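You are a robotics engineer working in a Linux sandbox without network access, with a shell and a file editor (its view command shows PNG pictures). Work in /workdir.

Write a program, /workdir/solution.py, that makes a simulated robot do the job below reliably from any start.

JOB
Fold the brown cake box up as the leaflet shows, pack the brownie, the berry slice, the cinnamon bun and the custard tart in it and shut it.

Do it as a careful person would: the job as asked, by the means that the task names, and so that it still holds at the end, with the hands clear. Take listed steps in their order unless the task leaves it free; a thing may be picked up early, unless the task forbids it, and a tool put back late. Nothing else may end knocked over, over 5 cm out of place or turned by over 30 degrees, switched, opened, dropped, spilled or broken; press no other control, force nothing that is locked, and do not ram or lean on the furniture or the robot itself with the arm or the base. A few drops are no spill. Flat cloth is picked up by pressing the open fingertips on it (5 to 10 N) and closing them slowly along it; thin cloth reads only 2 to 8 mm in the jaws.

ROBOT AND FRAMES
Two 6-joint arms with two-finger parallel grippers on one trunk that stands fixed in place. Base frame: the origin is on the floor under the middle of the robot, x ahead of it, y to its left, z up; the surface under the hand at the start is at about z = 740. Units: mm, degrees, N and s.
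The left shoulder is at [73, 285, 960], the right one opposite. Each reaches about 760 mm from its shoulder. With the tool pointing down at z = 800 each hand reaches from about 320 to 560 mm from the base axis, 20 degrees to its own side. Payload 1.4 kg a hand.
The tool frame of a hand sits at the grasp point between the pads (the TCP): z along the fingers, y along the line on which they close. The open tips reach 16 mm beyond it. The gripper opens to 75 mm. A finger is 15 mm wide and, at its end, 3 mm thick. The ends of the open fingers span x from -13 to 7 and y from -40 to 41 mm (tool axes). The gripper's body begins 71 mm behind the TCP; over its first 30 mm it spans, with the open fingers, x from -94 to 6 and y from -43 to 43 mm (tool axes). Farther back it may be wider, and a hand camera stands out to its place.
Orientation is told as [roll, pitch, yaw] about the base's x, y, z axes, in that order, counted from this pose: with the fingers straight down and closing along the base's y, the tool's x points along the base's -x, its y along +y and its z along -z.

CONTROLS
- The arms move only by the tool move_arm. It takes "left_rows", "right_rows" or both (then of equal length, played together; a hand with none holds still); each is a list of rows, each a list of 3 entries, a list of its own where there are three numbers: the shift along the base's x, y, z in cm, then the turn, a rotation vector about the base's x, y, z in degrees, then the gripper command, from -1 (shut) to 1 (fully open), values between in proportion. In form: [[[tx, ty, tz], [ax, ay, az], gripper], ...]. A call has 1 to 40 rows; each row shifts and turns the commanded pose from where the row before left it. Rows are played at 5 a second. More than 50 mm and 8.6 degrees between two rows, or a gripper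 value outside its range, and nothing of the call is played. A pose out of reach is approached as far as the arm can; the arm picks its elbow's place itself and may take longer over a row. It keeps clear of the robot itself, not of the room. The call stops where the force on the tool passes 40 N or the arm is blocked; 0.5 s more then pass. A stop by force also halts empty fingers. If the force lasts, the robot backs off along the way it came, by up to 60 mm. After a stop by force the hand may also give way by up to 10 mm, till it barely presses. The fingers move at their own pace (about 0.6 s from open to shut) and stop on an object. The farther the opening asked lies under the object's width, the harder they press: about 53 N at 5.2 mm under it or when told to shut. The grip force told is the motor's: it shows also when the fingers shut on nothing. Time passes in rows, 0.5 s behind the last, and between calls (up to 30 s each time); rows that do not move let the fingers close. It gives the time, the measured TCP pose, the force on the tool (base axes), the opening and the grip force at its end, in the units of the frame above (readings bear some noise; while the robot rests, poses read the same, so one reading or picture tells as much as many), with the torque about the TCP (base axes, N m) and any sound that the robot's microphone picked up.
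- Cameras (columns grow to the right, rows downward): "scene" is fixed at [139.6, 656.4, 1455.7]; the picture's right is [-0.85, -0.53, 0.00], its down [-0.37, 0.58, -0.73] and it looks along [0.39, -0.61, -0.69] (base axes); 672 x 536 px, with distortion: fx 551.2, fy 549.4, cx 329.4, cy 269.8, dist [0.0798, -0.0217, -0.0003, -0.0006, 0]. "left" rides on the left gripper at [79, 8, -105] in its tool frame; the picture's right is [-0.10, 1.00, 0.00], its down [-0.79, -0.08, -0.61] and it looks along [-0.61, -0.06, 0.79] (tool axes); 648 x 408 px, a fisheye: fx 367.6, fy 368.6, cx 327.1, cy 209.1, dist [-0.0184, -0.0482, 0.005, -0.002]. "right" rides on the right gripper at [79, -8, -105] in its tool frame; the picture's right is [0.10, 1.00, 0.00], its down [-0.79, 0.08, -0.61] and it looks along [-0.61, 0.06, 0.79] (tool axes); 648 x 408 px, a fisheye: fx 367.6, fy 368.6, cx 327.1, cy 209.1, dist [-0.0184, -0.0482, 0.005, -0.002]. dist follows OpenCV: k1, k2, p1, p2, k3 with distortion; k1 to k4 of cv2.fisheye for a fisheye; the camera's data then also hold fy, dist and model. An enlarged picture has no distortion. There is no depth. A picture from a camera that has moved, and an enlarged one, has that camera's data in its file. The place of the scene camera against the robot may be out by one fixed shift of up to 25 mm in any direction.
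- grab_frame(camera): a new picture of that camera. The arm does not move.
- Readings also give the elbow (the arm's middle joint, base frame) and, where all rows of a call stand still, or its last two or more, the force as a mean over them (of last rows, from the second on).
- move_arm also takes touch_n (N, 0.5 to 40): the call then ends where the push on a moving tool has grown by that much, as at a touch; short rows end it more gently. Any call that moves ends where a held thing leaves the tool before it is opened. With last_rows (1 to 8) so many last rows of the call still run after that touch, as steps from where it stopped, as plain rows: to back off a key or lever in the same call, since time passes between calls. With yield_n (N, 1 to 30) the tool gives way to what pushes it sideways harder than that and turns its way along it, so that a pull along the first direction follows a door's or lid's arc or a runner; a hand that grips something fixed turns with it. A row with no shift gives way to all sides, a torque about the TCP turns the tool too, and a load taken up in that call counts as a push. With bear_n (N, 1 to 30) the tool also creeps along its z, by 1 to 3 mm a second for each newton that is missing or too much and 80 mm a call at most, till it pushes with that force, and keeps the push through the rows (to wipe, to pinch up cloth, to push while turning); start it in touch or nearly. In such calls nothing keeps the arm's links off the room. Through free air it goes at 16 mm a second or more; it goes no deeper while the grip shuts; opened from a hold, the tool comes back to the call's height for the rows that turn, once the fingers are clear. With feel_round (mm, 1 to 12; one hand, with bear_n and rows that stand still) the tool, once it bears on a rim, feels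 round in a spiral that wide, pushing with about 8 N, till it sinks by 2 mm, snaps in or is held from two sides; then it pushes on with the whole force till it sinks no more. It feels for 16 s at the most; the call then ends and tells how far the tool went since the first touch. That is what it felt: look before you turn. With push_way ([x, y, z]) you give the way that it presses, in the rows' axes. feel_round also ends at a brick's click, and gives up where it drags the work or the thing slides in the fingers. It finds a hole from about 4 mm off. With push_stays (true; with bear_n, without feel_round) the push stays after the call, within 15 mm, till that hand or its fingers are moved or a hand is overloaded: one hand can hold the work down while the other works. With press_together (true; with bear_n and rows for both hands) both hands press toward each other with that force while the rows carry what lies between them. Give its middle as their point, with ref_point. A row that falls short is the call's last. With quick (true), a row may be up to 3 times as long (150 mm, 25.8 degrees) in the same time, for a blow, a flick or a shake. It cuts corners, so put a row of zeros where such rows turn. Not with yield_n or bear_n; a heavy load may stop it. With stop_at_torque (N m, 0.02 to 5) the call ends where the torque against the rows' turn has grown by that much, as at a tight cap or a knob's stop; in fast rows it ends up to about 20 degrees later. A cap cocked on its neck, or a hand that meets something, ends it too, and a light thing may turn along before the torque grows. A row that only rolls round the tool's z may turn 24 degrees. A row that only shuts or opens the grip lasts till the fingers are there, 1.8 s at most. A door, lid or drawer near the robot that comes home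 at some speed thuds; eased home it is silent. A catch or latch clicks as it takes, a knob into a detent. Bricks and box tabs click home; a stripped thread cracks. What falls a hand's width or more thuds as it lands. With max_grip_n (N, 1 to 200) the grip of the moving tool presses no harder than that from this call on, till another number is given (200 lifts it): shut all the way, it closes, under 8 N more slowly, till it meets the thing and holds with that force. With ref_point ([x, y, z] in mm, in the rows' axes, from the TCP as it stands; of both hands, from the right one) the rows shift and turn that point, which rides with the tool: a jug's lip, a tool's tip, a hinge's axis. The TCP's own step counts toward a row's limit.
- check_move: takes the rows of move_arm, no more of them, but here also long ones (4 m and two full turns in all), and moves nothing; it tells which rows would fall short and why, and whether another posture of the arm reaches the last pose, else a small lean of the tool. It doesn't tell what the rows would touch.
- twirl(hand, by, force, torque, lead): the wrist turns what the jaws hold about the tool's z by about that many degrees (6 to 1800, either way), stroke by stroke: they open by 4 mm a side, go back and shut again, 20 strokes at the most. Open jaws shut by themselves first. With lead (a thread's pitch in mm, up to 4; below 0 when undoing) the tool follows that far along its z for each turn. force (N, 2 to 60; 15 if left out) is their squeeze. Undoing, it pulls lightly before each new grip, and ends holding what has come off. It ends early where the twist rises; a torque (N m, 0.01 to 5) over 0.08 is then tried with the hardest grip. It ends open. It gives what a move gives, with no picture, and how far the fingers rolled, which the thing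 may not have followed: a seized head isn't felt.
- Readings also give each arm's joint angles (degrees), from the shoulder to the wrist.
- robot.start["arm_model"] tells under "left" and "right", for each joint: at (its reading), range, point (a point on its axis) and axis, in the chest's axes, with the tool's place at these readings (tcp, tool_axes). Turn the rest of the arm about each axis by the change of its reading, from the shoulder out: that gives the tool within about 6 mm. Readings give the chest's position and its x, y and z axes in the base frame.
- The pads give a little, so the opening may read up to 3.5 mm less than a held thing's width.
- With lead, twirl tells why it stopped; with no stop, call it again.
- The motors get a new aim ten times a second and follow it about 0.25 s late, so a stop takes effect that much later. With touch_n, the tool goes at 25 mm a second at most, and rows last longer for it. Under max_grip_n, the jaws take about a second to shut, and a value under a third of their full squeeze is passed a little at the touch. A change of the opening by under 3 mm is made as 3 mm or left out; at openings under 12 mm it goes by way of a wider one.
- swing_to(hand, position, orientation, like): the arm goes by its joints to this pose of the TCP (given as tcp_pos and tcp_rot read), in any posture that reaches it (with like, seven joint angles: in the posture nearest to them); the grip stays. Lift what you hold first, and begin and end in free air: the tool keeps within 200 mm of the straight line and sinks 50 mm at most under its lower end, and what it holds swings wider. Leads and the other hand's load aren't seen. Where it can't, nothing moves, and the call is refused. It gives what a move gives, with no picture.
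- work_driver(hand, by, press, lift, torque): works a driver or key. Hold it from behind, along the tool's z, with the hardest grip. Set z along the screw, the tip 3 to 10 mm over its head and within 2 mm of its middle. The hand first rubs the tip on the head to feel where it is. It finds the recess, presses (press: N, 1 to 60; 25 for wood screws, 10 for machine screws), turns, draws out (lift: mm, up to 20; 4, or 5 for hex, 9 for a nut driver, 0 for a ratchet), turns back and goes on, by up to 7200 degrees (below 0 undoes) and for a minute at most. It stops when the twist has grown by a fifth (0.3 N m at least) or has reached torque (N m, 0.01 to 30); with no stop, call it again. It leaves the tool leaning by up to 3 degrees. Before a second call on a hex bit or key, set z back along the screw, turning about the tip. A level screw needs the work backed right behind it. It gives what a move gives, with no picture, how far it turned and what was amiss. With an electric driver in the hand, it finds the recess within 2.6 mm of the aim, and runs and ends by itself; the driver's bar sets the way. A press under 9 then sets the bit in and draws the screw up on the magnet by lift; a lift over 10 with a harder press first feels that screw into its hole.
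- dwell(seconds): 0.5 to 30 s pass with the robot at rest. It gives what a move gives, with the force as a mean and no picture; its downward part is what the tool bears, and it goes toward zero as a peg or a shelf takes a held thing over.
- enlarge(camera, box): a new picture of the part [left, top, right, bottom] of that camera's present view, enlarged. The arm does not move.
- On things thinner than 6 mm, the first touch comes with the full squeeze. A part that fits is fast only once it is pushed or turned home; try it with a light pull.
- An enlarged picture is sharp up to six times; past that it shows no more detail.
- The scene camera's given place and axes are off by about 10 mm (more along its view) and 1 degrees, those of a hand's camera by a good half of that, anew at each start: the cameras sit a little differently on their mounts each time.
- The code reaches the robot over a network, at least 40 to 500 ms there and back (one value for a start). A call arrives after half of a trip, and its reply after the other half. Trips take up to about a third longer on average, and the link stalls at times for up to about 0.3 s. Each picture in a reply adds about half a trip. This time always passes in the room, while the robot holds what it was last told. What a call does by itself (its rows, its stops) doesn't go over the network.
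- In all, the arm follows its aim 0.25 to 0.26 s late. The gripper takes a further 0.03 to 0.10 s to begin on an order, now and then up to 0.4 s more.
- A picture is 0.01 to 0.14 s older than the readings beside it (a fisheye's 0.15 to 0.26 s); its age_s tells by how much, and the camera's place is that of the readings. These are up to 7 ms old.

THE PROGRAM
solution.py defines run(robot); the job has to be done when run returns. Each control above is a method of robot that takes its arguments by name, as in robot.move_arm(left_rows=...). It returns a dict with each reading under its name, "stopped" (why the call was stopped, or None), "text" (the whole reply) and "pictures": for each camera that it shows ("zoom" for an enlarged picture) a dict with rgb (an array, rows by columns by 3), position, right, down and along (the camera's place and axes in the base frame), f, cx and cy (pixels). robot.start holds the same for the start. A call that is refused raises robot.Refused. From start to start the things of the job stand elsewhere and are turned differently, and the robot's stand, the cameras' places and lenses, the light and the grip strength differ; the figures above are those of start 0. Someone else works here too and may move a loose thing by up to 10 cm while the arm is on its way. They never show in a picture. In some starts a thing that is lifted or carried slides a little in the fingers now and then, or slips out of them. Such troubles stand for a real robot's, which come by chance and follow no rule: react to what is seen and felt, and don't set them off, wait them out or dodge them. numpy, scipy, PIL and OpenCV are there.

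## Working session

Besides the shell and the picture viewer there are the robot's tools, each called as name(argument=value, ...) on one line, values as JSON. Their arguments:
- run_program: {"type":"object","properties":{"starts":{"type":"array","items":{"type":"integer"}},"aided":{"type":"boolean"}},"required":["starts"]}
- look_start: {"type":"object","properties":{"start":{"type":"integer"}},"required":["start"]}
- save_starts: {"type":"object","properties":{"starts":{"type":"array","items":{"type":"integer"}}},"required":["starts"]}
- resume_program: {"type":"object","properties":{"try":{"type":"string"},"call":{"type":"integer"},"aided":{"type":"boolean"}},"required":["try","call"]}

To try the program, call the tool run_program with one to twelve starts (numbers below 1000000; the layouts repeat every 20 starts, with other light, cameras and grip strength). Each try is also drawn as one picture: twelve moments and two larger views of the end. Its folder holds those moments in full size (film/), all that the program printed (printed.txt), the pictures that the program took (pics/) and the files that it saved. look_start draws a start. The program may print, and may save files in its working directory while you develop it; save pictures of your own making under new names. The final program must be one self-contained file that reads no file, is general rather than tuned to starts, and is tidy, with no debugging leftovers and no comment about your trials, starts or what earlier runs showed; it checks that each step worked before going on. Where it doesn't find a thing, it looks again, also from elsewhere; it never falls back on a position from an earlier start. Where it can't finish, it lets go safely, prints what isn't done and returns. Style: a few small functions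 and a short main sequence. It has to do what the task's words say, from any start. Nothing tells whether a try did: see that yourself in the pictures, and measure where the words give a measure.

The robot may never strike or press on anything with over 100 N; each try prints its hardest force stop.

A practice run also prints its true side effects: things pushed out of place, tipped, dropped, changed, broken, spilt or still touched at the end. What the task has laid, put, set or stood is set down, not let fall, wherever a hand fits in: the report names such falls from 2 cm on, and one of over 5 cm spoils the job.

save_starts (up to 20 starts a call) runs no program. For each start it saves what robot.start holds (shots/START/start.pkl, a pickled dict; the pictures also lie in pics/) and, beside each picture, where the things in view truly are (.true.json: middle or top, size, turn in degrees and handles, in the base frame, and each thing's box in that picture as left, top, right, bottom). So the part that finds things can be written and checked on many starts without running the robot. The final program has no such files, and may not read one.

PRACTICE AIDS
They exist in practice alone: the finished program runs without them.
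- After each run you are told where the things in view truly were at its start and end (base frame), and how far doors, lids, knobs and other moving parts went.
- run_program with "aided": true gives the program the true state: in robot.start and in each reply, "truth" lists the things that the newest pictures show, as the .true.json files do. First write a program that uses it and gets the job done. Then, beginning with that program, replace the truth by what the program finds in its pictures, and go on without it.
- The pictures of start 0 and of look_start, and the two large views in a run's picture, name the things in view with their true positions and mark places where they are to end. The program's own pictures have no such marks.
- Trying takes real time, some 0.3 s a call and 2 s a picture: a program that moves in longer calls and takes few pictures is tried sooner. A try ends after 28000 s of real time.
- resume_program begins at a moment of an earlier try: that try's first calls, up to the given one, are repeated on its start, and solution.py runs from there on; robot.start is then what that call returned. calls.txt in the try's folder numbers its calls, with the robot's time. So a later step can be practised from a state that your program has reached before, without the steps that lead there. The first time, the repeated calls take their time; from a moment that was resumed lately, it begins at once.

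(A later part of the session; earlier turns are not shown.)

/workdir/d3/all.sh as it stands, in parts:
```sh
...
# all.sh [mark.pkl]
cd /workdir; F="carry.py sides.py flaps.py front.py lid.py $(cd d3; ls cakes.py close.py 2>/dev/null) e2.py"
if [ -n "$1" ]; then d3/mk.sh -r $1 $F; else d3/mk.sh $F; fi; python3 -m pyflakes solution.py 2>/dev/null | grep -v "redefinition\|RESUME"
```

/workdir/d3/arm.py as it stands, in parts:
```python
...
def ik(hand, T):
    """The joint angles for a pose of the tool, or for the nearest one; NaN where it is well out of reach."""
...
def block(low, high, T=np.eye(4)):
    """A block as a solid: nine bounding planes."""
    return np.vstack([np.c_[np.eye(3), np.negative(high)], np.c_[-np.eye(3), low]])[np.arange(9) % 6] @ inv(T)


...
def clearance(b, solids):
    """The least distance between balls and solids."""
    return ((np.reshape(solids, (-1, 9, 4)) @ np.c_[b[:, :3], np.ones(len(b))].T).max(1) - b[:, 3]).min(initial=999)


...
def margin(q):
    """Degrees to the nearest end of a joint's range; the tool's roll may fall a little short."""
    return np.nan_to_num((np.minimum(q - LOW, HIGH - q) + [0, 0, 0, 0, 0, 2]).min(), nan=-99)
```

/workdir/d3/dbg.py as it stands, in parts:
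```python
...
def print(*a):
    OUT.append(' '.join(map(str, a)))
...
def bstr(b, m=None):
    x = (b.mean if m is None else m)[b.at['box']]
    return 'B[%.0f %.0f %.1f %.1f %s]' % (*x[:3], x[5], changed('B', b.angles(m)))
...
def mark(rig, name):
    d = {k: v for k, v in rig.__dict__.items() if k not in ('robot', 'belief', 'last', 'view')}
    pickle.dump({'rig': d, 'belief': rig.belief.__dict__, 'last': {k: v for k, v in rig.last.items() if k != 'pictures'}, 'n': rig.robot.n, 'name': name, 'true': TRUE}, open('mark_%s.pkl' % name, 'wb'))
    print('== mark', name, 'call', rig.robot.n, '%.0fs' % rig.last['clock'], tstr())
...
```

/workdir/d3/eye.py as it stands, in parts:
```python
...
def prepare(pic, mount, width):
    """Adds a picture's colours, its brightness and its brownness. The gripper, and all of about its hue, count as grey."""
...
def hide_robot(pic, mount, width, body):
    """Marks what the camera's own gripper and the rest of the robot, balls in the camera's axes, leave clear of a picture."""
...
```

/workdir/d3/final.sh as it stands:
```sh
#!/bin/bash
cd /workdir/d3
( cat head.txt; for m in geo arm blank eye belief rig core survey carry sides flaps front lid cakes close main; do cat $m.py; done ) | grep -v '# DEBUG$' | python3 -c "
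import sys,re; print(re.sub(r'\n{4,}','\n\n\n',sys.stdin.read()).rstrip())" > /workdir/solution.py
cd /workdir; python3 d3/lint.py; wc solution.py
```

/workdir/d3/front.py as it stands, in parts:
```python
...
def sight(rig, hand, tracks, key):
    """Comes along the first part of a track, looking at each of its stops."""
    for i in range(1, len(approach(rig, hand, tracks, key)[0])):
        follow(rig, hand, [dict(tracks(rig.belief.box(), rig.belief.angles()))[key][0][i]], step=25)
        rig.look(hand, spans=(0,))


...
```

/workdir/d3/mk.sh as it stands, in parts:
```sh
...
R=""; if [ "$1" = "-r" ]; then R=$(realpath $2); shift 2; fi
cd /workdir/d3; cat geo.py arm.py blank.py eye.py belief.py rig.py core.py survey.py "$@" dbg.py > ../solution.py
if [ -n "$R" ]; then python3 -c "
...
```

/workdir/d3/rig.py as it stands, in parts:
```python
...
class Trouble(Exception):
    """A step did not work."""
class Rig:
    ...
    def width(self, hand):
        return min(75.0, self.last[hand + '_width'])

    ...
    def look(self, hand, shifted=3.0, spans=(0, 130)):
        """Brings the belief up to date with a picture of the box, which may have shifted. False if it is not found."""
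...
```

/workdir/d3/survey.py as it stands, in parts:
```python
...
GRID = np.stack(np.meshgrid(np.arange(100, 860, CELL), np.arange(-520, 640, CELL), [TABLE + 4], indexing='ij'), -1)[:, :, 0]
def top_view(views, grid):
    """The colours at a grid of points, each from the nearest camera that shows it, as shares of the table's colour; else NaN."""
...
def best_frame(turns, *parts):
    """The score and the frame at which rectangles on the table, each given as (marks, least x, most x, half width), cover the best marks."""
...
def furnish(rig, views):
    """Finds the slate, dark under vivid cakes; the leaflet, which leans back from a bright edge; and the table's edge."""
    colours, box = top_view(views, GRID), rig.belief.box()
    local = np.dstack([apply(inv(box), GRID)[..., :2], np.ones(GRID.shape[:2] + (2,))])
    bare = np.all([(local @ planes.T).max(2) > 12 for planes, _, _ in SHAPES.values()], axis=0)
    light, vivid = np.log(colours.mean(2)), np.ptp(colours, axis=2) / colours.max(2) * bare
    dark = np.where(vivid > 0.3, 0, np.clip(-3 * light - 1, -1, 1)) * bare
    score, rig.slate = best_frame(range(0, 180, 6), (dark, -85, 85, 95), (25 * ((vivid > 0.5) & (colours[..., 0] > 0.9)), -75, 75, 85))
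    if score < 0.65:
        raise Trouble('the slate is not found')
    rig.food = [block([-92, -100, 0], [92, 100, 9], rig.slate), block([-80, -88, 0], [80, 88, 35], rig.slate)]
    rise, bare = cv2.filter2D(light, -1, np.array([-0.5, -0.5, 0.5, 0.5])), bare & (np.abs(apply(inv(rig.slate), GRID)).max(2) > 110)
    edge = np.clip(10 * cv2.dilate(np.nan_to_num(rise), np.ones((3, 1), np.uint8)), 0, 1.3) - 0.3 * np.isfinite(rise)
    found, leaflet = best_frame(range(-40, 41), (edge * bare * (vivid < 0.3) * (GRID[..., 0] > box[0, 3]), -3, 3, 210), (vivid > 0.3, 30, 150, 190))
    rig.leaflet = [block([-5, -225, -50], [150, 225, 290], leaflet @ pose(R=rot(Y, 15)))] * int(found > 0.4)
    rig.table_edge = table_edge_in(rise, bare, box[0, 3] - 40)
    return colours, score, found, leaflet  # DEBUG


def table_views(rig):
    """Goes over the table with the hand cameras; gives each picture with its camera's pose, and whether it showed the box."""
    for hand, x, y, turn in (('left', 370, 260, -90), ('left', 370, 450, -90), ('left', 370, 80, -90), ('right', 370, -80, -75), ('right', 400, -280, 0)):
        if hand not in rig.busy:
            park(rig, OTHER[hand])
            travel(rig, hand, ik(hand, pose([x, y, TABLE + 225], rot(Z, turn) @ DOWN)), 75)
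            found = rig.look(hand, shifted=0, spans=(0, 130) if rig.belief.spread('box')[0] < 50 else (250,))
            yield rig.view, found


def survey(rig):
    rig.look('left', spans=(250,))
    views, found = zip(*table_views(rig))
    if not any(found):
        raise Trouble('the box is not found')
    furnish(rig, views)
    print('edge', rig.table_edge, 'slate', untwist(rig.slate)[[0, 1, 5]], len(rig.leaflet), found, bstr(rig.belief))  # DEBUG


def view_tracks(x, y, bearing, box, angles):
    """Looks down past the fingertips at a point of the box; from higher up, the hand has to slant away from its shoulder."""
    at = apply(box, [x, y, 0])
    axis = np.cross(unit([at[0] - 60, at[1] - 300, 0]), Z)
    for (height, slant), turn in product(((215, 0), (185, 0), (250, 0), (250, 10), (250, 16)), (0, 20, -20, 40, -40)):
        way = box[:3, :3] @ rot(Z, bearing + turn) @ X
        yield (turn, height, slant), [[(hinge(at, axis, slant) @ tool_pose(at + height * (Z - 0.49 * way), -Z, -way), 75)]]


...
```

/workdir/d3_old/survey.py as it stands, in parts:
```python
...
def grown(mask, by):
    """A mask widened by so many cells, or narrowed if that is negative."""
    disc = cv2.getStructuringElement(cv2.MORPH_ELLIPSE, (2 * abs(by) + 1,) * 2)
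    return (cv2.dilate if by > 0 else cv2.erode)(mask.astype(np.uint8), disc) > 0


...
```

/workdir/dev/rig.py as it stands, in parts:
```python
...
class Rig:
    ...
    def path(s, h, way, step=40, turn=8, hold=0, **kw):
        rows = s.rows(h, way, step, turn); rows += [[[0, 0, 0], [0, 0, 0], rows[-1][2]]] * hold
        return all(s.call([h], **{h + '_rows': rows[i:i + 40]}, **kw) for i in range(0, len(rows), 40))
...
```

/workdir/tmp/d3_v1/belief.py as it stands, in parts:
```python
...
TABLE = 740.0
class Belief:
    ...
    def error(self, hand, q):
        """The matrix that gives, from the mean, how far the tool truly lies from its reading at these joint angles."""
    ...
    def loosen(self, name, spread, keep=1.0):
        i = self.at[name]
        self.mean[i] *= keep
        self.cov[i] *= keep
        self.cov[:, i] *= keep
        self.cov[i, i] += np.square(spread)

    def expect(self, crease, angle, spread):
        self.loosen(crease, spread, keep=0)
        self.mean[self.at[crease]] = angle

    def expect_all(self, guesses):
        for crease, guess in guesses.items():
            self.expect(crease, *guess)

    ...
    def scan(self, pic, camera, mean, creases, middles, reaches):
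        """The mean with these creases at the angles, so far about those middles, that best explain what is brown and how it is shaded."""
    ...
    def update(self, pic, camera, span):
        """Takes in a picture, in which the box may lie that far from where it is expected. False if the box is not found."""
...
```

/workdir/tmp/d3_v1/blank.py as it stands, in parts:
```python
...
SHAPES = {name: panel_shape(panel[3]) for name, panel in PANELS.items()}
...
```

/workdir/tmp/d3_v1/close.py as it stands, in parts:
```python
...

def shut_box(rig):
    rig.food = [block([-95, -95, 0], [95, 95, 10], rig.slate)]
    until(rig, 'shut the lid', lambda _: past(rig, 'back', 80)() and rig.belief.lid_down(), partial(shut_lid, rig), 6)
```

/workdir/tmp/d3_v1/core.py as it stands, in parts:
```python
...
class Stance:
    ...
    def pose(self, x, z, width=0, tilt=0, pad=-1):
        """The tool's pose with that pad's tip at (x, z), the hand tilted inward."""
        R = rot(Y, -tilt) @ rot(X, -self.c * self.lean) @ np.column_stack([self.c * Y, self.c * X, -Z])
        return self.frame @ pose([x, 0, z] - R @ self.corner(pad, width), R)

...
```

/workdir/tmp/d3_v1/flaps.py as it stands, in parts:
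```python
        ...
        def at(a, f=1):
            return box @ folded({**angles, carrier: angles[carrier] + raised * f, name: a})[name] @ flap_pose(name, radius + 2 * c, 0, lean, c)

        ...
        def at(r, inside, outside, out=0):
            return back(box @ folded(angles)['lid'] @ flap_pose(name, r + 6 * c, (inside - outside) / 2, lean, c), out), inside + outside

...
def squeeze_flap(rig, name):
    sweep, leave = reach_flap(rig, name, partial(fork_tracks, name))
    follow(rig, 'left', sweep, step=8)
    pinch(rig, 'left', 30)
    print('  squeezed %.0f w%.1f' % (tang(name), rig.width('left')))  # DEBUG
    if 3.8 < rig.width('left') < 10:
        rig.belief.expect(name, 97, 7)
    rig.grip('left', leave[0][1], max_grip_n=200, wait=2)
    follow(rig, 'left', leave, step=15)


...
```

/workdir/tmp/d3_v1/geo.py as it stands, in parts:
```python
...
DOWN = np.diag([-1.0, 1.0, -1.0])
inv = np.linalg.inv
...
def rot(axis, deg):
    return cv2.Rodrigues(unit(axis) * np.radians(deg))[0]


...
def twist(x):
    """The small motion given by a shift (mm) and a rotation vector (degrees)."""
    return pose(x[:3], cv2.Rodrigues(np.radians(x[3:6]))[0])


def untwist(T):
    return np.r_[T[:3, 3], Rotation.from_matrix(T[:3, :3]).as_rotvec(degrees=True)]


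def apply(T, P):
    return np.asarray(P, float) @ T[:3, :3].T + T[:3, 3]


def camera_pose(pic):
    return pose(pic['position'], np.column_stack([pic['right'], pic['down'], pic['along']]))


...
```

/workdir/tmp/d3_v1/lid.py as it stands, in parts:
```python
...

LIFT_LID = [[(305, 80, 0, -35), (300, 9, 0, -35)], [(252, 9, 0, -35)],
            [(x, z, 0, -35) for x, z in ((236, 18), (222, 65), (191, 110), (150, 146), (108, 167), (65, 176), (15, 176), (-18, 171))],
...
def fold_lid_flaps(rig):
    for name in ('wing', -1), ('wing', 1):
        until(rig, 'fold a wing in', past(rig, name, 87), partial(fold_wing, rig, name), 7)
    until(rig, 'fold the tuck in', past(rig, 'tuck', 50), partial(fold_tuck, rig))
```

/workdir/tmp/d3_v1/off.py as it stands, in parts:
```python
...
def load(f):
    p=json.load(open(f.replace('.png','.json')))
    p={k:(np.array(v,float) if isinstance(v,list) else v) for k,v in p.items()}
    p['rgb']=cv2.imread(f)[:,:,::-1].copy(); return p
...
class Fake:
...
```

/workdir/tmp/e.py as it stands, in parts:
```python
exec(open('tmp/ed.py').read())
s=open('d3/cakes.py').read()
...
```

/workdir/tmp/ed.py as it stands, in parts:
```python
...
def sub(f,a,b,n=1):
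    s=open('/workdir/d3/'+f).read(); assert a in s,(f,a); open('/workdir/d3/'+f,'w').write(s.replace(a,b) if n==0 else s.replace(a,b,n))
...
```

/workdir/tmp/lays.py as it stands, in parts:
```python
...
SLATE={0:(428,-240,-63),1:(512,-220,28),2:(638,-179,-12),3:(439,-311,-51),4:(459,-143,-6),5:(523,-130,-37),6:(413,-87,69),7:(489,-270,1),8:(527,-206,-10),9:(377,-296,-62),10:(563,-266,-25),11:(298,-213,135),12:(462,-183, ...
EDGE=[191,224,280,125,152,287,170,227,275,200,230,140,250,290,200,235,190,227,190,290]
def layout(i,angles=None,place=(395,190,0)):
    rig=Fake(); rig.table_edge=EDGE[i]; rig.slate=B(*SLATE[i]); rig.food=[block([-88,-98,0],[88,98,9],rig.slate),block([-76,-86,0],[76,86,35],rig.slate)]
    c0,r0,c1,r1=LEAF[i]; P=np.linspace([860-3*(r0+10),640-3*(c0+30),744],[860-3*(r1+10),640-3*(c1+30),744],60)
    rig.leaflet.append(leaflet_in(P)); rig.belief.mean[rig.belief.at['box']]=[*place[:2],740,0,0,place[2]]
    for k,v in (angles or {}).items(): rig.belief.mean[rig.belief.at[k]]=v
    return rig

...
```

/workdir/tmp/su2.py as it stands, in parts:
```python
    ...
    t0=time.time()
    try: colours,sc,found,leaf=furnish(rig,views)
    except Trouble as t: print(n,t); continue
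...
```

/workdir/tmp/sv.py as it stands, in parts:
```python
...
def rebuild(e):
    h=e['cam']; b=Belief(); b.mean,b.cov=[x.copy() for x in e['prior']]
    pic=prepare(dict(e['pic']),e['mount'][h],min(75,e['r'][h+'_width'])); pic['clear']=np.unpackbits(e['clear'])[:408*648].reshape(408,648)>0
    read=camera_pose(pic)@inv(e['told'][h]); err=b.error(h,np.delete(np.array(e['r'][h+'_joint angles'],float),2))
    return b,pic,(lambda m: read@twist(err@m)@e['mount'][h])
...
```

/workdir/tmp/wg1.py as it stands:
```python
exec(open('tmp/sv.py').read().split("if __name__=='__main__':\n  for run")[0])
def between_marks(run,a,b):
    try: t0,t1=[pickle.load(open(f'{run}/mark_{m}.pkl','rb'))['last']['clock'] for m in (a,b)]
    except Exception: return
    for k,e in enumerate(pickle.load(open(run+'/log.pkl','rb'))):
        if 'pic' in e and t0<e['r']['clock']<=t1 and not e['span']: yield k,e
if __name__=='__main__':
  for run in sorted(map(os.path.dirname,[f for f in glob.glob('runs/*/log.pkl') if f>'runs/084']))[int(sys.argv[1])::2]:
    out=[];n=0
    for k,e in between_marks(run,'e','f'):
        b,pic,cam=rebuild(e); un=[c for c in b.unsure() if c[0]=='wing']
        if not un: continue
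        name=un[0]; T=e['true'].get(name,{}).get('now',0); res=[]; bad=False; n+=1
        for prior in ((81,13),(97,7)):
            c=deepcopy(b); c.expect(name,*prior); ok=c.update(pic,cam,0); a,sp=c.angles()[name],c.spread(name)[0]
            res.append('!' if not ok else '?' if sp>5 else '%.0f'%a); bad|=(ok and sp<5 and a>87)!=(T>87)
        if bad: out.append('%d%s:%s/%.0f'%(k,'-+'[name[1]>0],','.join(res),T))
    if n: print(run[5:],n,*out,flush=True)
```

```bash
cd /workdir && python3 - <<'E'
exec(open('tmp/ed.py').read())
sub('flaps.py','''    if 3.8 < rig.width('left') < 10:
        rig.belief.expect(name, 97, 7)
''','')
sub('lid.py','''    for name in ('wing', -1), ('wing', 1):''','''    for name in WINGS:''')
sub('lid.py','''LIFT_LID = ''','''WINGS = [('wing', -1), ('wing', 1)]
LIFT_LID = ''')
sub('close.py','''def shut_box(rig):''','''def wings_inside(rig):
    """Whether the last picture of the shut box is best explained with both wings out of sight."""
    belief, (pic, camera) = deepcopy(rig.belief), rig.view
    belief.expect_all(dict.fromkeys(WINGS, (95, 12)))
    angles = belief.angles(belief.scan(pic, lambda _: camera, belief.mean, WINGS, 40, np.array([55, 55])))
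    return min(angles[name] for name in WINGS) > 30


def shut_box(rig):''')
sub('close.py','''partial(shut_lid, rig), 6)
''','''partial(shut_lid, rig), 6)
    if not wings_inside(rig):
        raise Trouble('a wing of the lid lies outside')
''')
sub('survey.py','''def table_views(rig):
    """Goes over the table with the hand cameras; gives''','''def table_views(rig, more_turn=0):
    """Goes over the table with the hand cameras; gives''')
sub('survey.py','rot(Z, turn) @ DOWN)), 75)','rot(Z, turn + more_turn) @ DOWN)), 75)')
sub('survey.py','''    rig.look('left', spans=(250,))
    views, found = zip(*table_views(rig))
    if not any(found):
        raise Trouble('the box is not found')
    furnish(rig, views)
    print('edge', rig.table_edge, 'slate', untwist(rig.slate)[[0, 1, 5]], len(rig.leaflet), found, bstr(rig.belief))  # DEBUG
''','''    rig.look('left', spans=(250,))
    seen = []
    for more_turn in (0, 30, -20):
        seen += table_views(rig, more_turn)
        views, found = zip(*seen)
        if any(found) and furnish(rig, views):
            print('edge', rig.table_edge, 'slate', untwist(rig.slate)[[0, 1, 5]], len(rig.leaflet), found, bstr(rig.belief))  # DEBUG
            return
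    raise Trouble('the box or the slate is not found')
''')
sub('survey.py','''    if score < 0.65:
        raise Trouble('the slate is not found')
''','')
sub('survey.py','''    return colours, score, found, leaflet  # DEBUG
''','''    rig.furnished = colours, score, found, leaflet  # DEBUG
    return score > 0.7
''')
sub('survey.py','''and the table's edge."""''','''and the table's edge. False without a slate."""')
s=open('tmp/su2.py').read(); open('tmp/su2.py','w').write(s.replace("colours,sc,found,leaf=furnish(rig,views)","furnish(rig,views); colours,sc,found,leaf=rig.furnished"))
s=open('d3/dbg.py').read(); open('d3/dbg.py','w').write(s.replace("'last', 'view')}","'last', 'view', 'furnished')}"))
E
sed -n 1,75p d3/survey.py
cat > tmp/wg2.py <<'E'
exec(open('tmp/wg1.py').read().split("if __name__=='__main__':\n  for run in sorted(map")[0])
for m in (0,30,-20): print([round(float(margin(ik(h,pose([x,y,TABLE+225],rot(Z,t+m)@DOWN))))) for h,x,y,t in (('left', 370, 260, -90), ('left', 370, 450, -90), ('left', 370, 80, -90), ('right', 370, -80, -75), ('right', 400, -280, 0))])
def wings(b,pic,camera):
    b=deepcopy(b); b.expect_all(dict.fromkeys(WINGS,(95,12))); t=time.time()
    a=b.angles(b.scan(pic,lambda _:camera,b.mean,WINGS,40,np.array([55,55]))); return [round(a[w]) for w in WINGS],round(time.time()-t)
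out=[]
for run in sorted(map(os.path.dirname,[f for f in glob.glob('runs/*/log.pkl') if f>'runs/091'])):
    E=list(between_marks(run,'g','h'))
    if not E: continue
    e=E[-1][1]; b,pic,cam=rebuild(e); b.mean=e['mean']; w,t=wings(b,pic,cam(b.mean)); out.append('%s:%d,%d'%(run.split('start')[1],*w))
print(*out,t)
# the picture with a wing out, with the belief of the same start
for f in ('708','710','713'):
    b,_,_=rebuild(e); b.mean=e['mean'].copy(); b.expect_all({'back':(89,2),'lid':(91,2),'tuck':(85,2)}); b.loosen('box',[10,10,0,0,0,4])
    pic=prepare(load(f'runs/116_start366/pics/{f}_left.png'),e['mount']['left'],75); hide_robot(pic,e['mount']['left'],75,[])
    read=camera_pose(pic)@inv(e['told']['left']); err=b.error('left',ik('left',read)); cam=lambda m: read@twist(err@m)@e['mount']['left']
    print(f,b.update(pic,cam,0),wings(b,pic,cam(b.mean)))
E
OMP_NUM_THREADS=1 timeout 560 python3 tmp/wg2.py 2>&1 | grep -v Warn
```

```text
# ---------------------------------------------------------------- the table

CELL = 3.0
GRID = np.stack(np.meshgrid(np.arange(100, 860, CELL), np.arange(-520, 640, CELL), [TABLE + 4], indexing='ij'), -1)[:, :, 0]


def top_view(views, grid):
    """The colours at a grid of points, each from the nearest camera that shows it, as shares of the table's colour; else NaN."""
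    colours, nearest = np.full(grid.shape, np.nan), np.full(grid.shape[:2], np.inf)
    for pic, camera in views:
        P = apply(inv(camera), grid)
        far, uv = np.linalg.norm(P, axis=2), project(pic, P)
        seen = (sample(np.pad(pic['clear'], 1).astype(np.float32), uv + 1) > 0.99) & (P[..., 2] > 0.6 * far)
        rgb = sample(pic['colour'], uv) + 5
        plain = rgb[seen & (np.ptp(rgb, axis=2) < 0.2 * rgb.mean(2)) & (far < 1.3 * far[seen].min(initial=999) + 20)]
        if len(plain) > 200:
            use = seen & (far < nearest)
            colours[grown(use, 1)] = np.nan  # a seam is no edge
            colours[use], nearest[use] = rgb[use] / np.median(plain[plain[:, 1] >= np.percentile(plain[:, 1], 35)], axis=0), far[use]
    return colours


def frame_round(points):
    """The frame and the half sizes of the smallest rectangle round points on the table."""
    middle, size, turn = cv2.minAreaRect(points[:, :2].astype(np.float32))
    return pose([*middle, TABLE], rot(Z, turn)), np.array(size) / 2


def best_frame(turns, *parts):
    """The score and the frame at which rectangles on the table, each given as (marks, least x, most x, half width), cover the best marks."""
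    def fit(turn):
        x, y, _ = np.moveaxis((GRID[:161, :161] - GRID[80, 80]) @ rot(Z, turn), 2, 0)
        shapes = [(np.nan_to_num(1.0 * marks), (x > least) & (x < most) & (np.abs(y) < half)) for marks, least, most, half in parts]
        score = sum(cv2.filter2D(marks, -1, shape / shape.sum(), borderType=cv2.BORDER_CONSTANT).clip(max=1) for marks, shape in shapes)
        return score.max(), at_height(pose(GRID.reshape(-1, 3)[score.argmax()], rot(Z, turn)), TABLE)

    return first_best(map(fit, turns), np.inf)


def table_edge_in(rise, bare, start):
    """The x, toward the robot from start, where the brightness first changes all along y."""
    change, counted, x = cv2.dilate(np.nan_to_num(np.abs(rise)), np.ones((5, 1), np.uint8)), bare & grown(np.isfinite(rise), -2), GRID[:, 0, 0]
    share = ((change > 0.07) & counted).sum(1) / (counted.sum(1) + 40)
    return x[(x < start) & (share > 0.5)].max(initial=x[0]) - 7


def furnish(rig, views):
    """Finds the slate, dark under vivid cakes; the leaflet, which leans back from a bright edge; and the table's edge."""
    colours, box = top_view(views, GRID), rig.belief.box()
    local = np.dstack([apply(inv(box), GRID)[..., :2], np.ones(GRID.shape[:2] + (2,))])
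    bare = np.all([(local @ planes.T).max(2) > 12 for planes, _, _ in SHAPES.values()], axis=0)
    light, vivid = np.log(colours.mean(2)), np.ptp(colours, axis=2) / colours.max(2) * bare
    dark = np.where(vivid > 0.3, 0, np.clip(-3 * light - 1, -1, 1)) * bare
    score, rig.slate = best_frame(range(0, 180, 6), (dark, -85, 85, 95), (25 * ((vivid > 0.5) & (colours[..., 0] > 0.9)), -75, 75, 85))
    if score < 0.65:
        raise Trouble('the slate is not found')
    rig.food = [block([-92, -100, 0], [92, 100, 9], rig.slate), block([-80, -88, 0], [80, 88, 35], rig.slate)]
    rise, bare = cv2.filter2D(light, -1, np.array([-0.5, -0.5, 0.5, 0.5])), bare & (np.abs(apply(inv(rig.slate), GRID)).max(2) > 110)
    edge = np.clip(10 * cv2.dilate(np.nan_to_num(rise), np.ones((3, 1), np.uint8)), 0, 1.3) - 0.3 * np.isfinite(rise)
    found, leaflet = best_frame(range(-40, 41), (edge * bare * (vivid < 0.3) * (GRID[..., 0] > box[0, 3]), -3, 3, 210), (vivid > 0.3, 30, 150, 190))
    rig.leaflet = [block([-5, -225, -50], [150, 225, 290], leaflet @ pose(R=rot(Y, 15)))] * int(found > 0.4)
    rig.table_edge = table_edge_in(rise, bare, box[0, 3] - 40)
    return colours, score, found, leaflet  # DEBUG


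def table_views(rig):
    """Goes over the table with the hand cameras; gives each picture with its camera's pose, and whether it showed the box."""
    for hand, x, y, turn in (('left', 370, 260, -90), ('left', 370, 450, -90), ('left', 370, 80, -90), ('right', 370, -80, -75), ('right', 400, -280, 0)):
        if hand not in rig.busy:
            park(rig, OTHER[hand])
            travel(rig, hand, ik(hand, pose([x, y, TABLE + 225], rot(Z, turn) @ DOWN)), 75)
            found = rig.look(hand, shifted=0, spans=(0, 130) if rig.belief.spread('box')[0] < 50 else (250,))
            yield rig.view, found
[15, 11, 7, 12, 10]
[14, 13, 5, 10, 11]
[16, -10, 9, -5, 11]
Traceback (most recent call last):
  File "/workdir/tmp/wg2.py", line 10, in <module>
    e=E[-1][1]; b,pic,cam=rebuild(e); b.mean=e['mean']; w,t=wings(b,pic,cam(b.mean)); out.append('%s:%d,%d'%(run.split('start')[1],*w))
                                                            ~~~~~^^^^^^^^^^^^^^^^^^^
  File "/workdir/tmp/wg2.py", line 4, in wings
    b=deepcopy(b); b.expect_all(dict.fromkeys(WINGS,(95,12))); t=time.time()
                                              ^^^^^
NameError: name 'WINGS' is not defined  File "<stdin>", line 49
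    sub('survey.py','''and the table's edge."""''','''and the table's edge. False without a slate."""')
                                                   ^
SyntaxError: unterminated triple-quoted string literal (detected at line 51)
```

```bash
cd /workdir && python3 - <<'E'
exec(open('tmp/ed.py').read())
sub('flaps.py','''    if 3.8 < rig.width('left') < 10:
        rig.belief.expect(name, 97, 7)
''','')
sub('lid.py','''    for name in ('wing', -1), ('wing', 1):''','''    for name in WINGS:''')
sub('lid.py','''LIFT_LID = ''','''WINGS = [('wing', -1), ('wing', 1)]
LIFT_LID = ''')
sub('close.py','''def shut_box(rig):''','''def wings_inside(rig):
    """Whether the last picture of the shut box is best explained with both wings out of sight."""
    belief, (pic, camera) = deepcopy(rig.belief), rig.view
    belief.expect_all(dict.fromkeys(WINGS, (95, 12)))
    angles = belief.angles(belief.scan(pic, lambda _: camera, belief.mean, WINGS, 40, np.array([55, 55])))
    return min(angles[name] for name in WINGS) > 30


def shut_box(rig):''')
sub('close.py','''partial(shut_lid, rig), 6)
''','''partial(shut_lid, rig), 6)
    if not wings_inside(rig):
        raise Trouble('a wing of the lid lies outside')
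''')
sub('survey.py','def table_views(rig):','def table_views(rig, more_turn=0):')
sub('survey.py','rot(Z, turn) @ DOWN)), 75)','rot(Z, turn + more_turn) @ DOWN)), 75)')
s=open('d3/survey.py').read()
a=s.index('def table_edge_in'); b=s.index('def table_views')
s=s[:a]+'''def slate_in(colours, vivid, bare):
    """The score and the frame of the slate: dark grey, with bright and vivid cakes on it."""
    dark = np.where(vivid > 0.3, 0, np.clip(-3 * np.log(colours.mean(2)) - 1, -1, 1))
    return best_frame(range(0, 180, 6), (dark * bare, -85, 85, 95), (25 * ((vivid > 0.5) & (colours[..., 0] > 0.9)), -75, 75, 85))


def leaflets_in(rise, vivid, bare):
    """The leaflet as a solid, if there is one: it leans back from a straight, bright edge with drawings behind it."""
    edge = np.clip(10 * cv2.dilate(np.nan_to_num(rise), np.ones((3, 1), np.uint8)), 0, 1.3) - 0.3 * np.isfinite(rise)
    score, frame = best_frame(range(-40, 41), (edge * (bare & (vivid < 0.3)), -3, 3, 210), (vivid > 0.3, 30, 150, 190))
    return [block([-5, -225, -50], [150, 225, 290], frame @ pose(R=rot(Y, 15)))] if score > 0.5 else []


def table_edge_in(rise, bare, start):
    """The x, toward the robot from start, where the brightness first changes all along y."""
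    change, counted, x = cv2.dilate(np.nan_to_num(np.abs(rise)), np.ones((5, 1), np.uint8)), bare & grown(np.isfinite(rise), -2), GRID[:, 0, 0]
    share = ((change > 0.07) & counted).sum(1) / (counted.sum(1) + 40)
    return x[(x < start) & (share > 0.5)].max(initial=x[0]) - 7


def furnish(rig, views):
    """Finds the slate, the leaflet and the table's edge in pictures of the table. False if the slate is in doubt."""
    colours, box = top_view(views, GRID), rig.belief.box()
    local = np.dstack([apply(inv(box), GRID)[..., :2], np.ones(GRID.shape[:2] + (2,))])
    bare = np.all([(local @ planes.T).max(2) > 12 for planes, _, _ in SHAPES.values()], axis=0)
    vivid = np.ptp(colours, axis=2) / colours.max(2) * bare
    rise = cv2.filter2D(np.log(colours.mean(2)), -1, np.array([-0.5, -0.5, 0.5, 0.5]))
    score, rig.slate = slate_in(colours, vivid, bare)
    bare &= np.abs(apply(inv(rig.slate), GRID)).max(2) > 110
    rig.food = [block([-88, -98, 0], [88, 98, 9], rig.slate), block([-78, -86, 0], [78, 86, 35], rig.slate)]
    rig.leaflet = leaflets_in(rise, vivid, bare & (GRID[..., 0] > box[0, 3]))
    rig.table_edge = table_edge_in(rise, bare, box[0, 3] - 40)
    return score > 0.7


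'''+s[b:]
a=s.index('    views, found = zip(*table_views'); b=s.index('def view_tracks')
s=s[:a]+'''    seen = []
    for more_turn in (0, 30):
        seen += table_views(rig, more_turn)
        views, found = zip(*seen)
        if any(found) and furnish(rig, views):
            print('edge', rig.table_edge, 'slate', untwist(rig.slate)[[0, 1, 5]], len(rig.leaflet), found, bstr(rig.belief))  # DEBUG
            return
    raise Trouble('the box or the slate is not found')


'''+s[b:]
open('d3/survey.py','w').write(s)
E
cat > tmp/su5.py <<'E'
exec(open('tmp/p1.py').read().split("if __name__")[0])
import glob
rows={}
for n in sorted(int(os.path.basename(f)[:-4]) for f in glob.glob('tmp/su/*.pkl')):
    views,box=pickle.load(open(f'tmp/su/{n}.pkl','rb')); rig=Fake(); rig.belief.mean[rig.belief.at['box']]=untwist(box)
    for p,_ in views: p['colour']=p['colour'].astype(np.float32)
    ok=furnish(rig,views); ref=layout(n%20).leaflet; probe=np.array([[450,y,760,0] for y in (0,200,400)])
    rows.setdefault(n%20,[]).append([ok,np.linalg.norm(rig.slate[:2,3]-SLATE[n%20][:2]),*[clearance(p[None],rig.leaflet)-clearance(p[None],ref) for p in probe],rig.table_edge-EDGE[n%20]])
for k in sorted(rows): print(k,np.min(rows[k],0).round(),np.max(rows[k],0).round())
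E
export OMP_NUM_THREADS=1; (timeout 560 python3 tmp/wg2.py > tmp/o1.txt 2>&1 & timeout 560 python3 tmp/su5.py 2>&1; wait); cat tmp/o1.txt
```

```text
0 [ 1.  6. 30. 32. 32. -2.] [ 1. 11. 35. 35. 37. -2.]
1 [  1.   3.  12.  -1. -14.   1.] [ 1.  6. 19.  2. -8.  4.]
2 [ 1.  9. -5. -5. -5. -4.] [ 1. 17. -4. -4. -4. -4.]
3 [  1.   9. -16. -23. -29. -32.] [  1.  15. -10. -17. -24.   1.]
4 [  1.   3.  12.   9.   2. -17.] [ 1. 11. 22. 12.  6. 43.]
5 [  1.   9. -22. -27. -34.  -5.] [  1.  15. -18. -25. -29.   1.]
6 [ 1.  9. 26. 22. 15.  7.] [ 1.  9. 32. 25. 19. 10.]
7 [ 1.  2. 12.  2. -8.  1.] [ 1.  5. 22.  8. -4.  4.]
8 [ 1. 14.  2. -1. -4.  1.] [ 1. 18.  2. -1. -4. 10.]
9 [  1.   7.  -0.  -7. -14. -74.] [  1.  15.   3.  -4. -11. -32.]
10 [  1.  48.  -1. -11. -28.  -2.] [  1.  54.  18.  -5. -19.  10.]
11 [  1.   3. -10. -47. -84.   1.] [  1.  12.  -5. -42. -79.   4.]
12 [  1.   3.  -1. -14. -29. -25.] [  1.   7.   7. -10. -27. -19.]
13 [  1.   5.  -7.  -8. -15. -11.] [ 1.  9.  5. -2. -7. -2.]
14 [ 1. 31.  1. -1. -5. 40.] [ 1. 37.  2.  1.  1. 40.]
15 [  1.  28. -32. -35. -41. -13.] [  1.  31. -28. -34. -38. -13.]
16 [  1.  10. -18. -24. -31. -46.] [  1.  14. -15. -21. -28. -43.]
17 [ 1. 29. 11. 13. 13.  7.] [ 1. 33. 14. 14. 18. 10.]
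18 [ 1. 34. 28. 21. 15. -4.] [ 1. 42. 31. 24. 17. -4.]
19 [  1.  28. -23. -26. -31. -17.] [  1.  49. -17. -23. -27. -17.]
[15, 11, 7, 12, 10]
[14, 13, 5, 10, 11]
[16, -10, 9, -5, 11]
120:83,95 121:95,95 122:95,95 123:89,95 124:83,95 125:95,95 128:83,95 129:95,95 131:83,95 139:83,95 120:77,95 122:95,95 128:95,95 134:77,95 137:95,95 139:83,95 146:95,95 147:95,95 152:83,95 153:83,95 120:77,95 330:83,95 331:95,95 332:95,95 333:95,95 334:83,95 335:95,95 336:83,95 336:83,95 336:83,95 342:95,95 348:95,95 352:83,95 357:83,95 366:95,95 3
708 True ([46, 95], 3)
710 True ([58, 95], 3)
713 True ([22, 95], 3)
```

```bash
cd /workdir && sed -i 's/for name in WINGS) > 30/for name in WINGS) > 66/' d3/close.py && d3/final.sh; cp solution.py tmp/final_v7.py; grep -n "DEBUG\|SPOIL\|tell(\|note(" solution.py; python3 -c "exec(open('solution.py').read());print('ok')"; awk 'length>160' solution.py | cut -c1-80
```

```text
unused globals: ['panel_shape']
Belief unused members: set()
Trouble unused members: set()
Rig unused members: set()
Stance unused members: set()
long lines: 3 max 170
 1910 12875 95320 solution.py
ok
    finger = np.array([[0, 1.5, 12, 5], [-6, 2.5, 0, 9], [-8, 4, -18, 12], [-6, 
        yield (low, lean, c), ([(back(at(now, 0), 70), 70), (at(now, 0), 70)], [
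                               [(at(a, f), 0) for a, f in zip(np.linspace(118, 6
```

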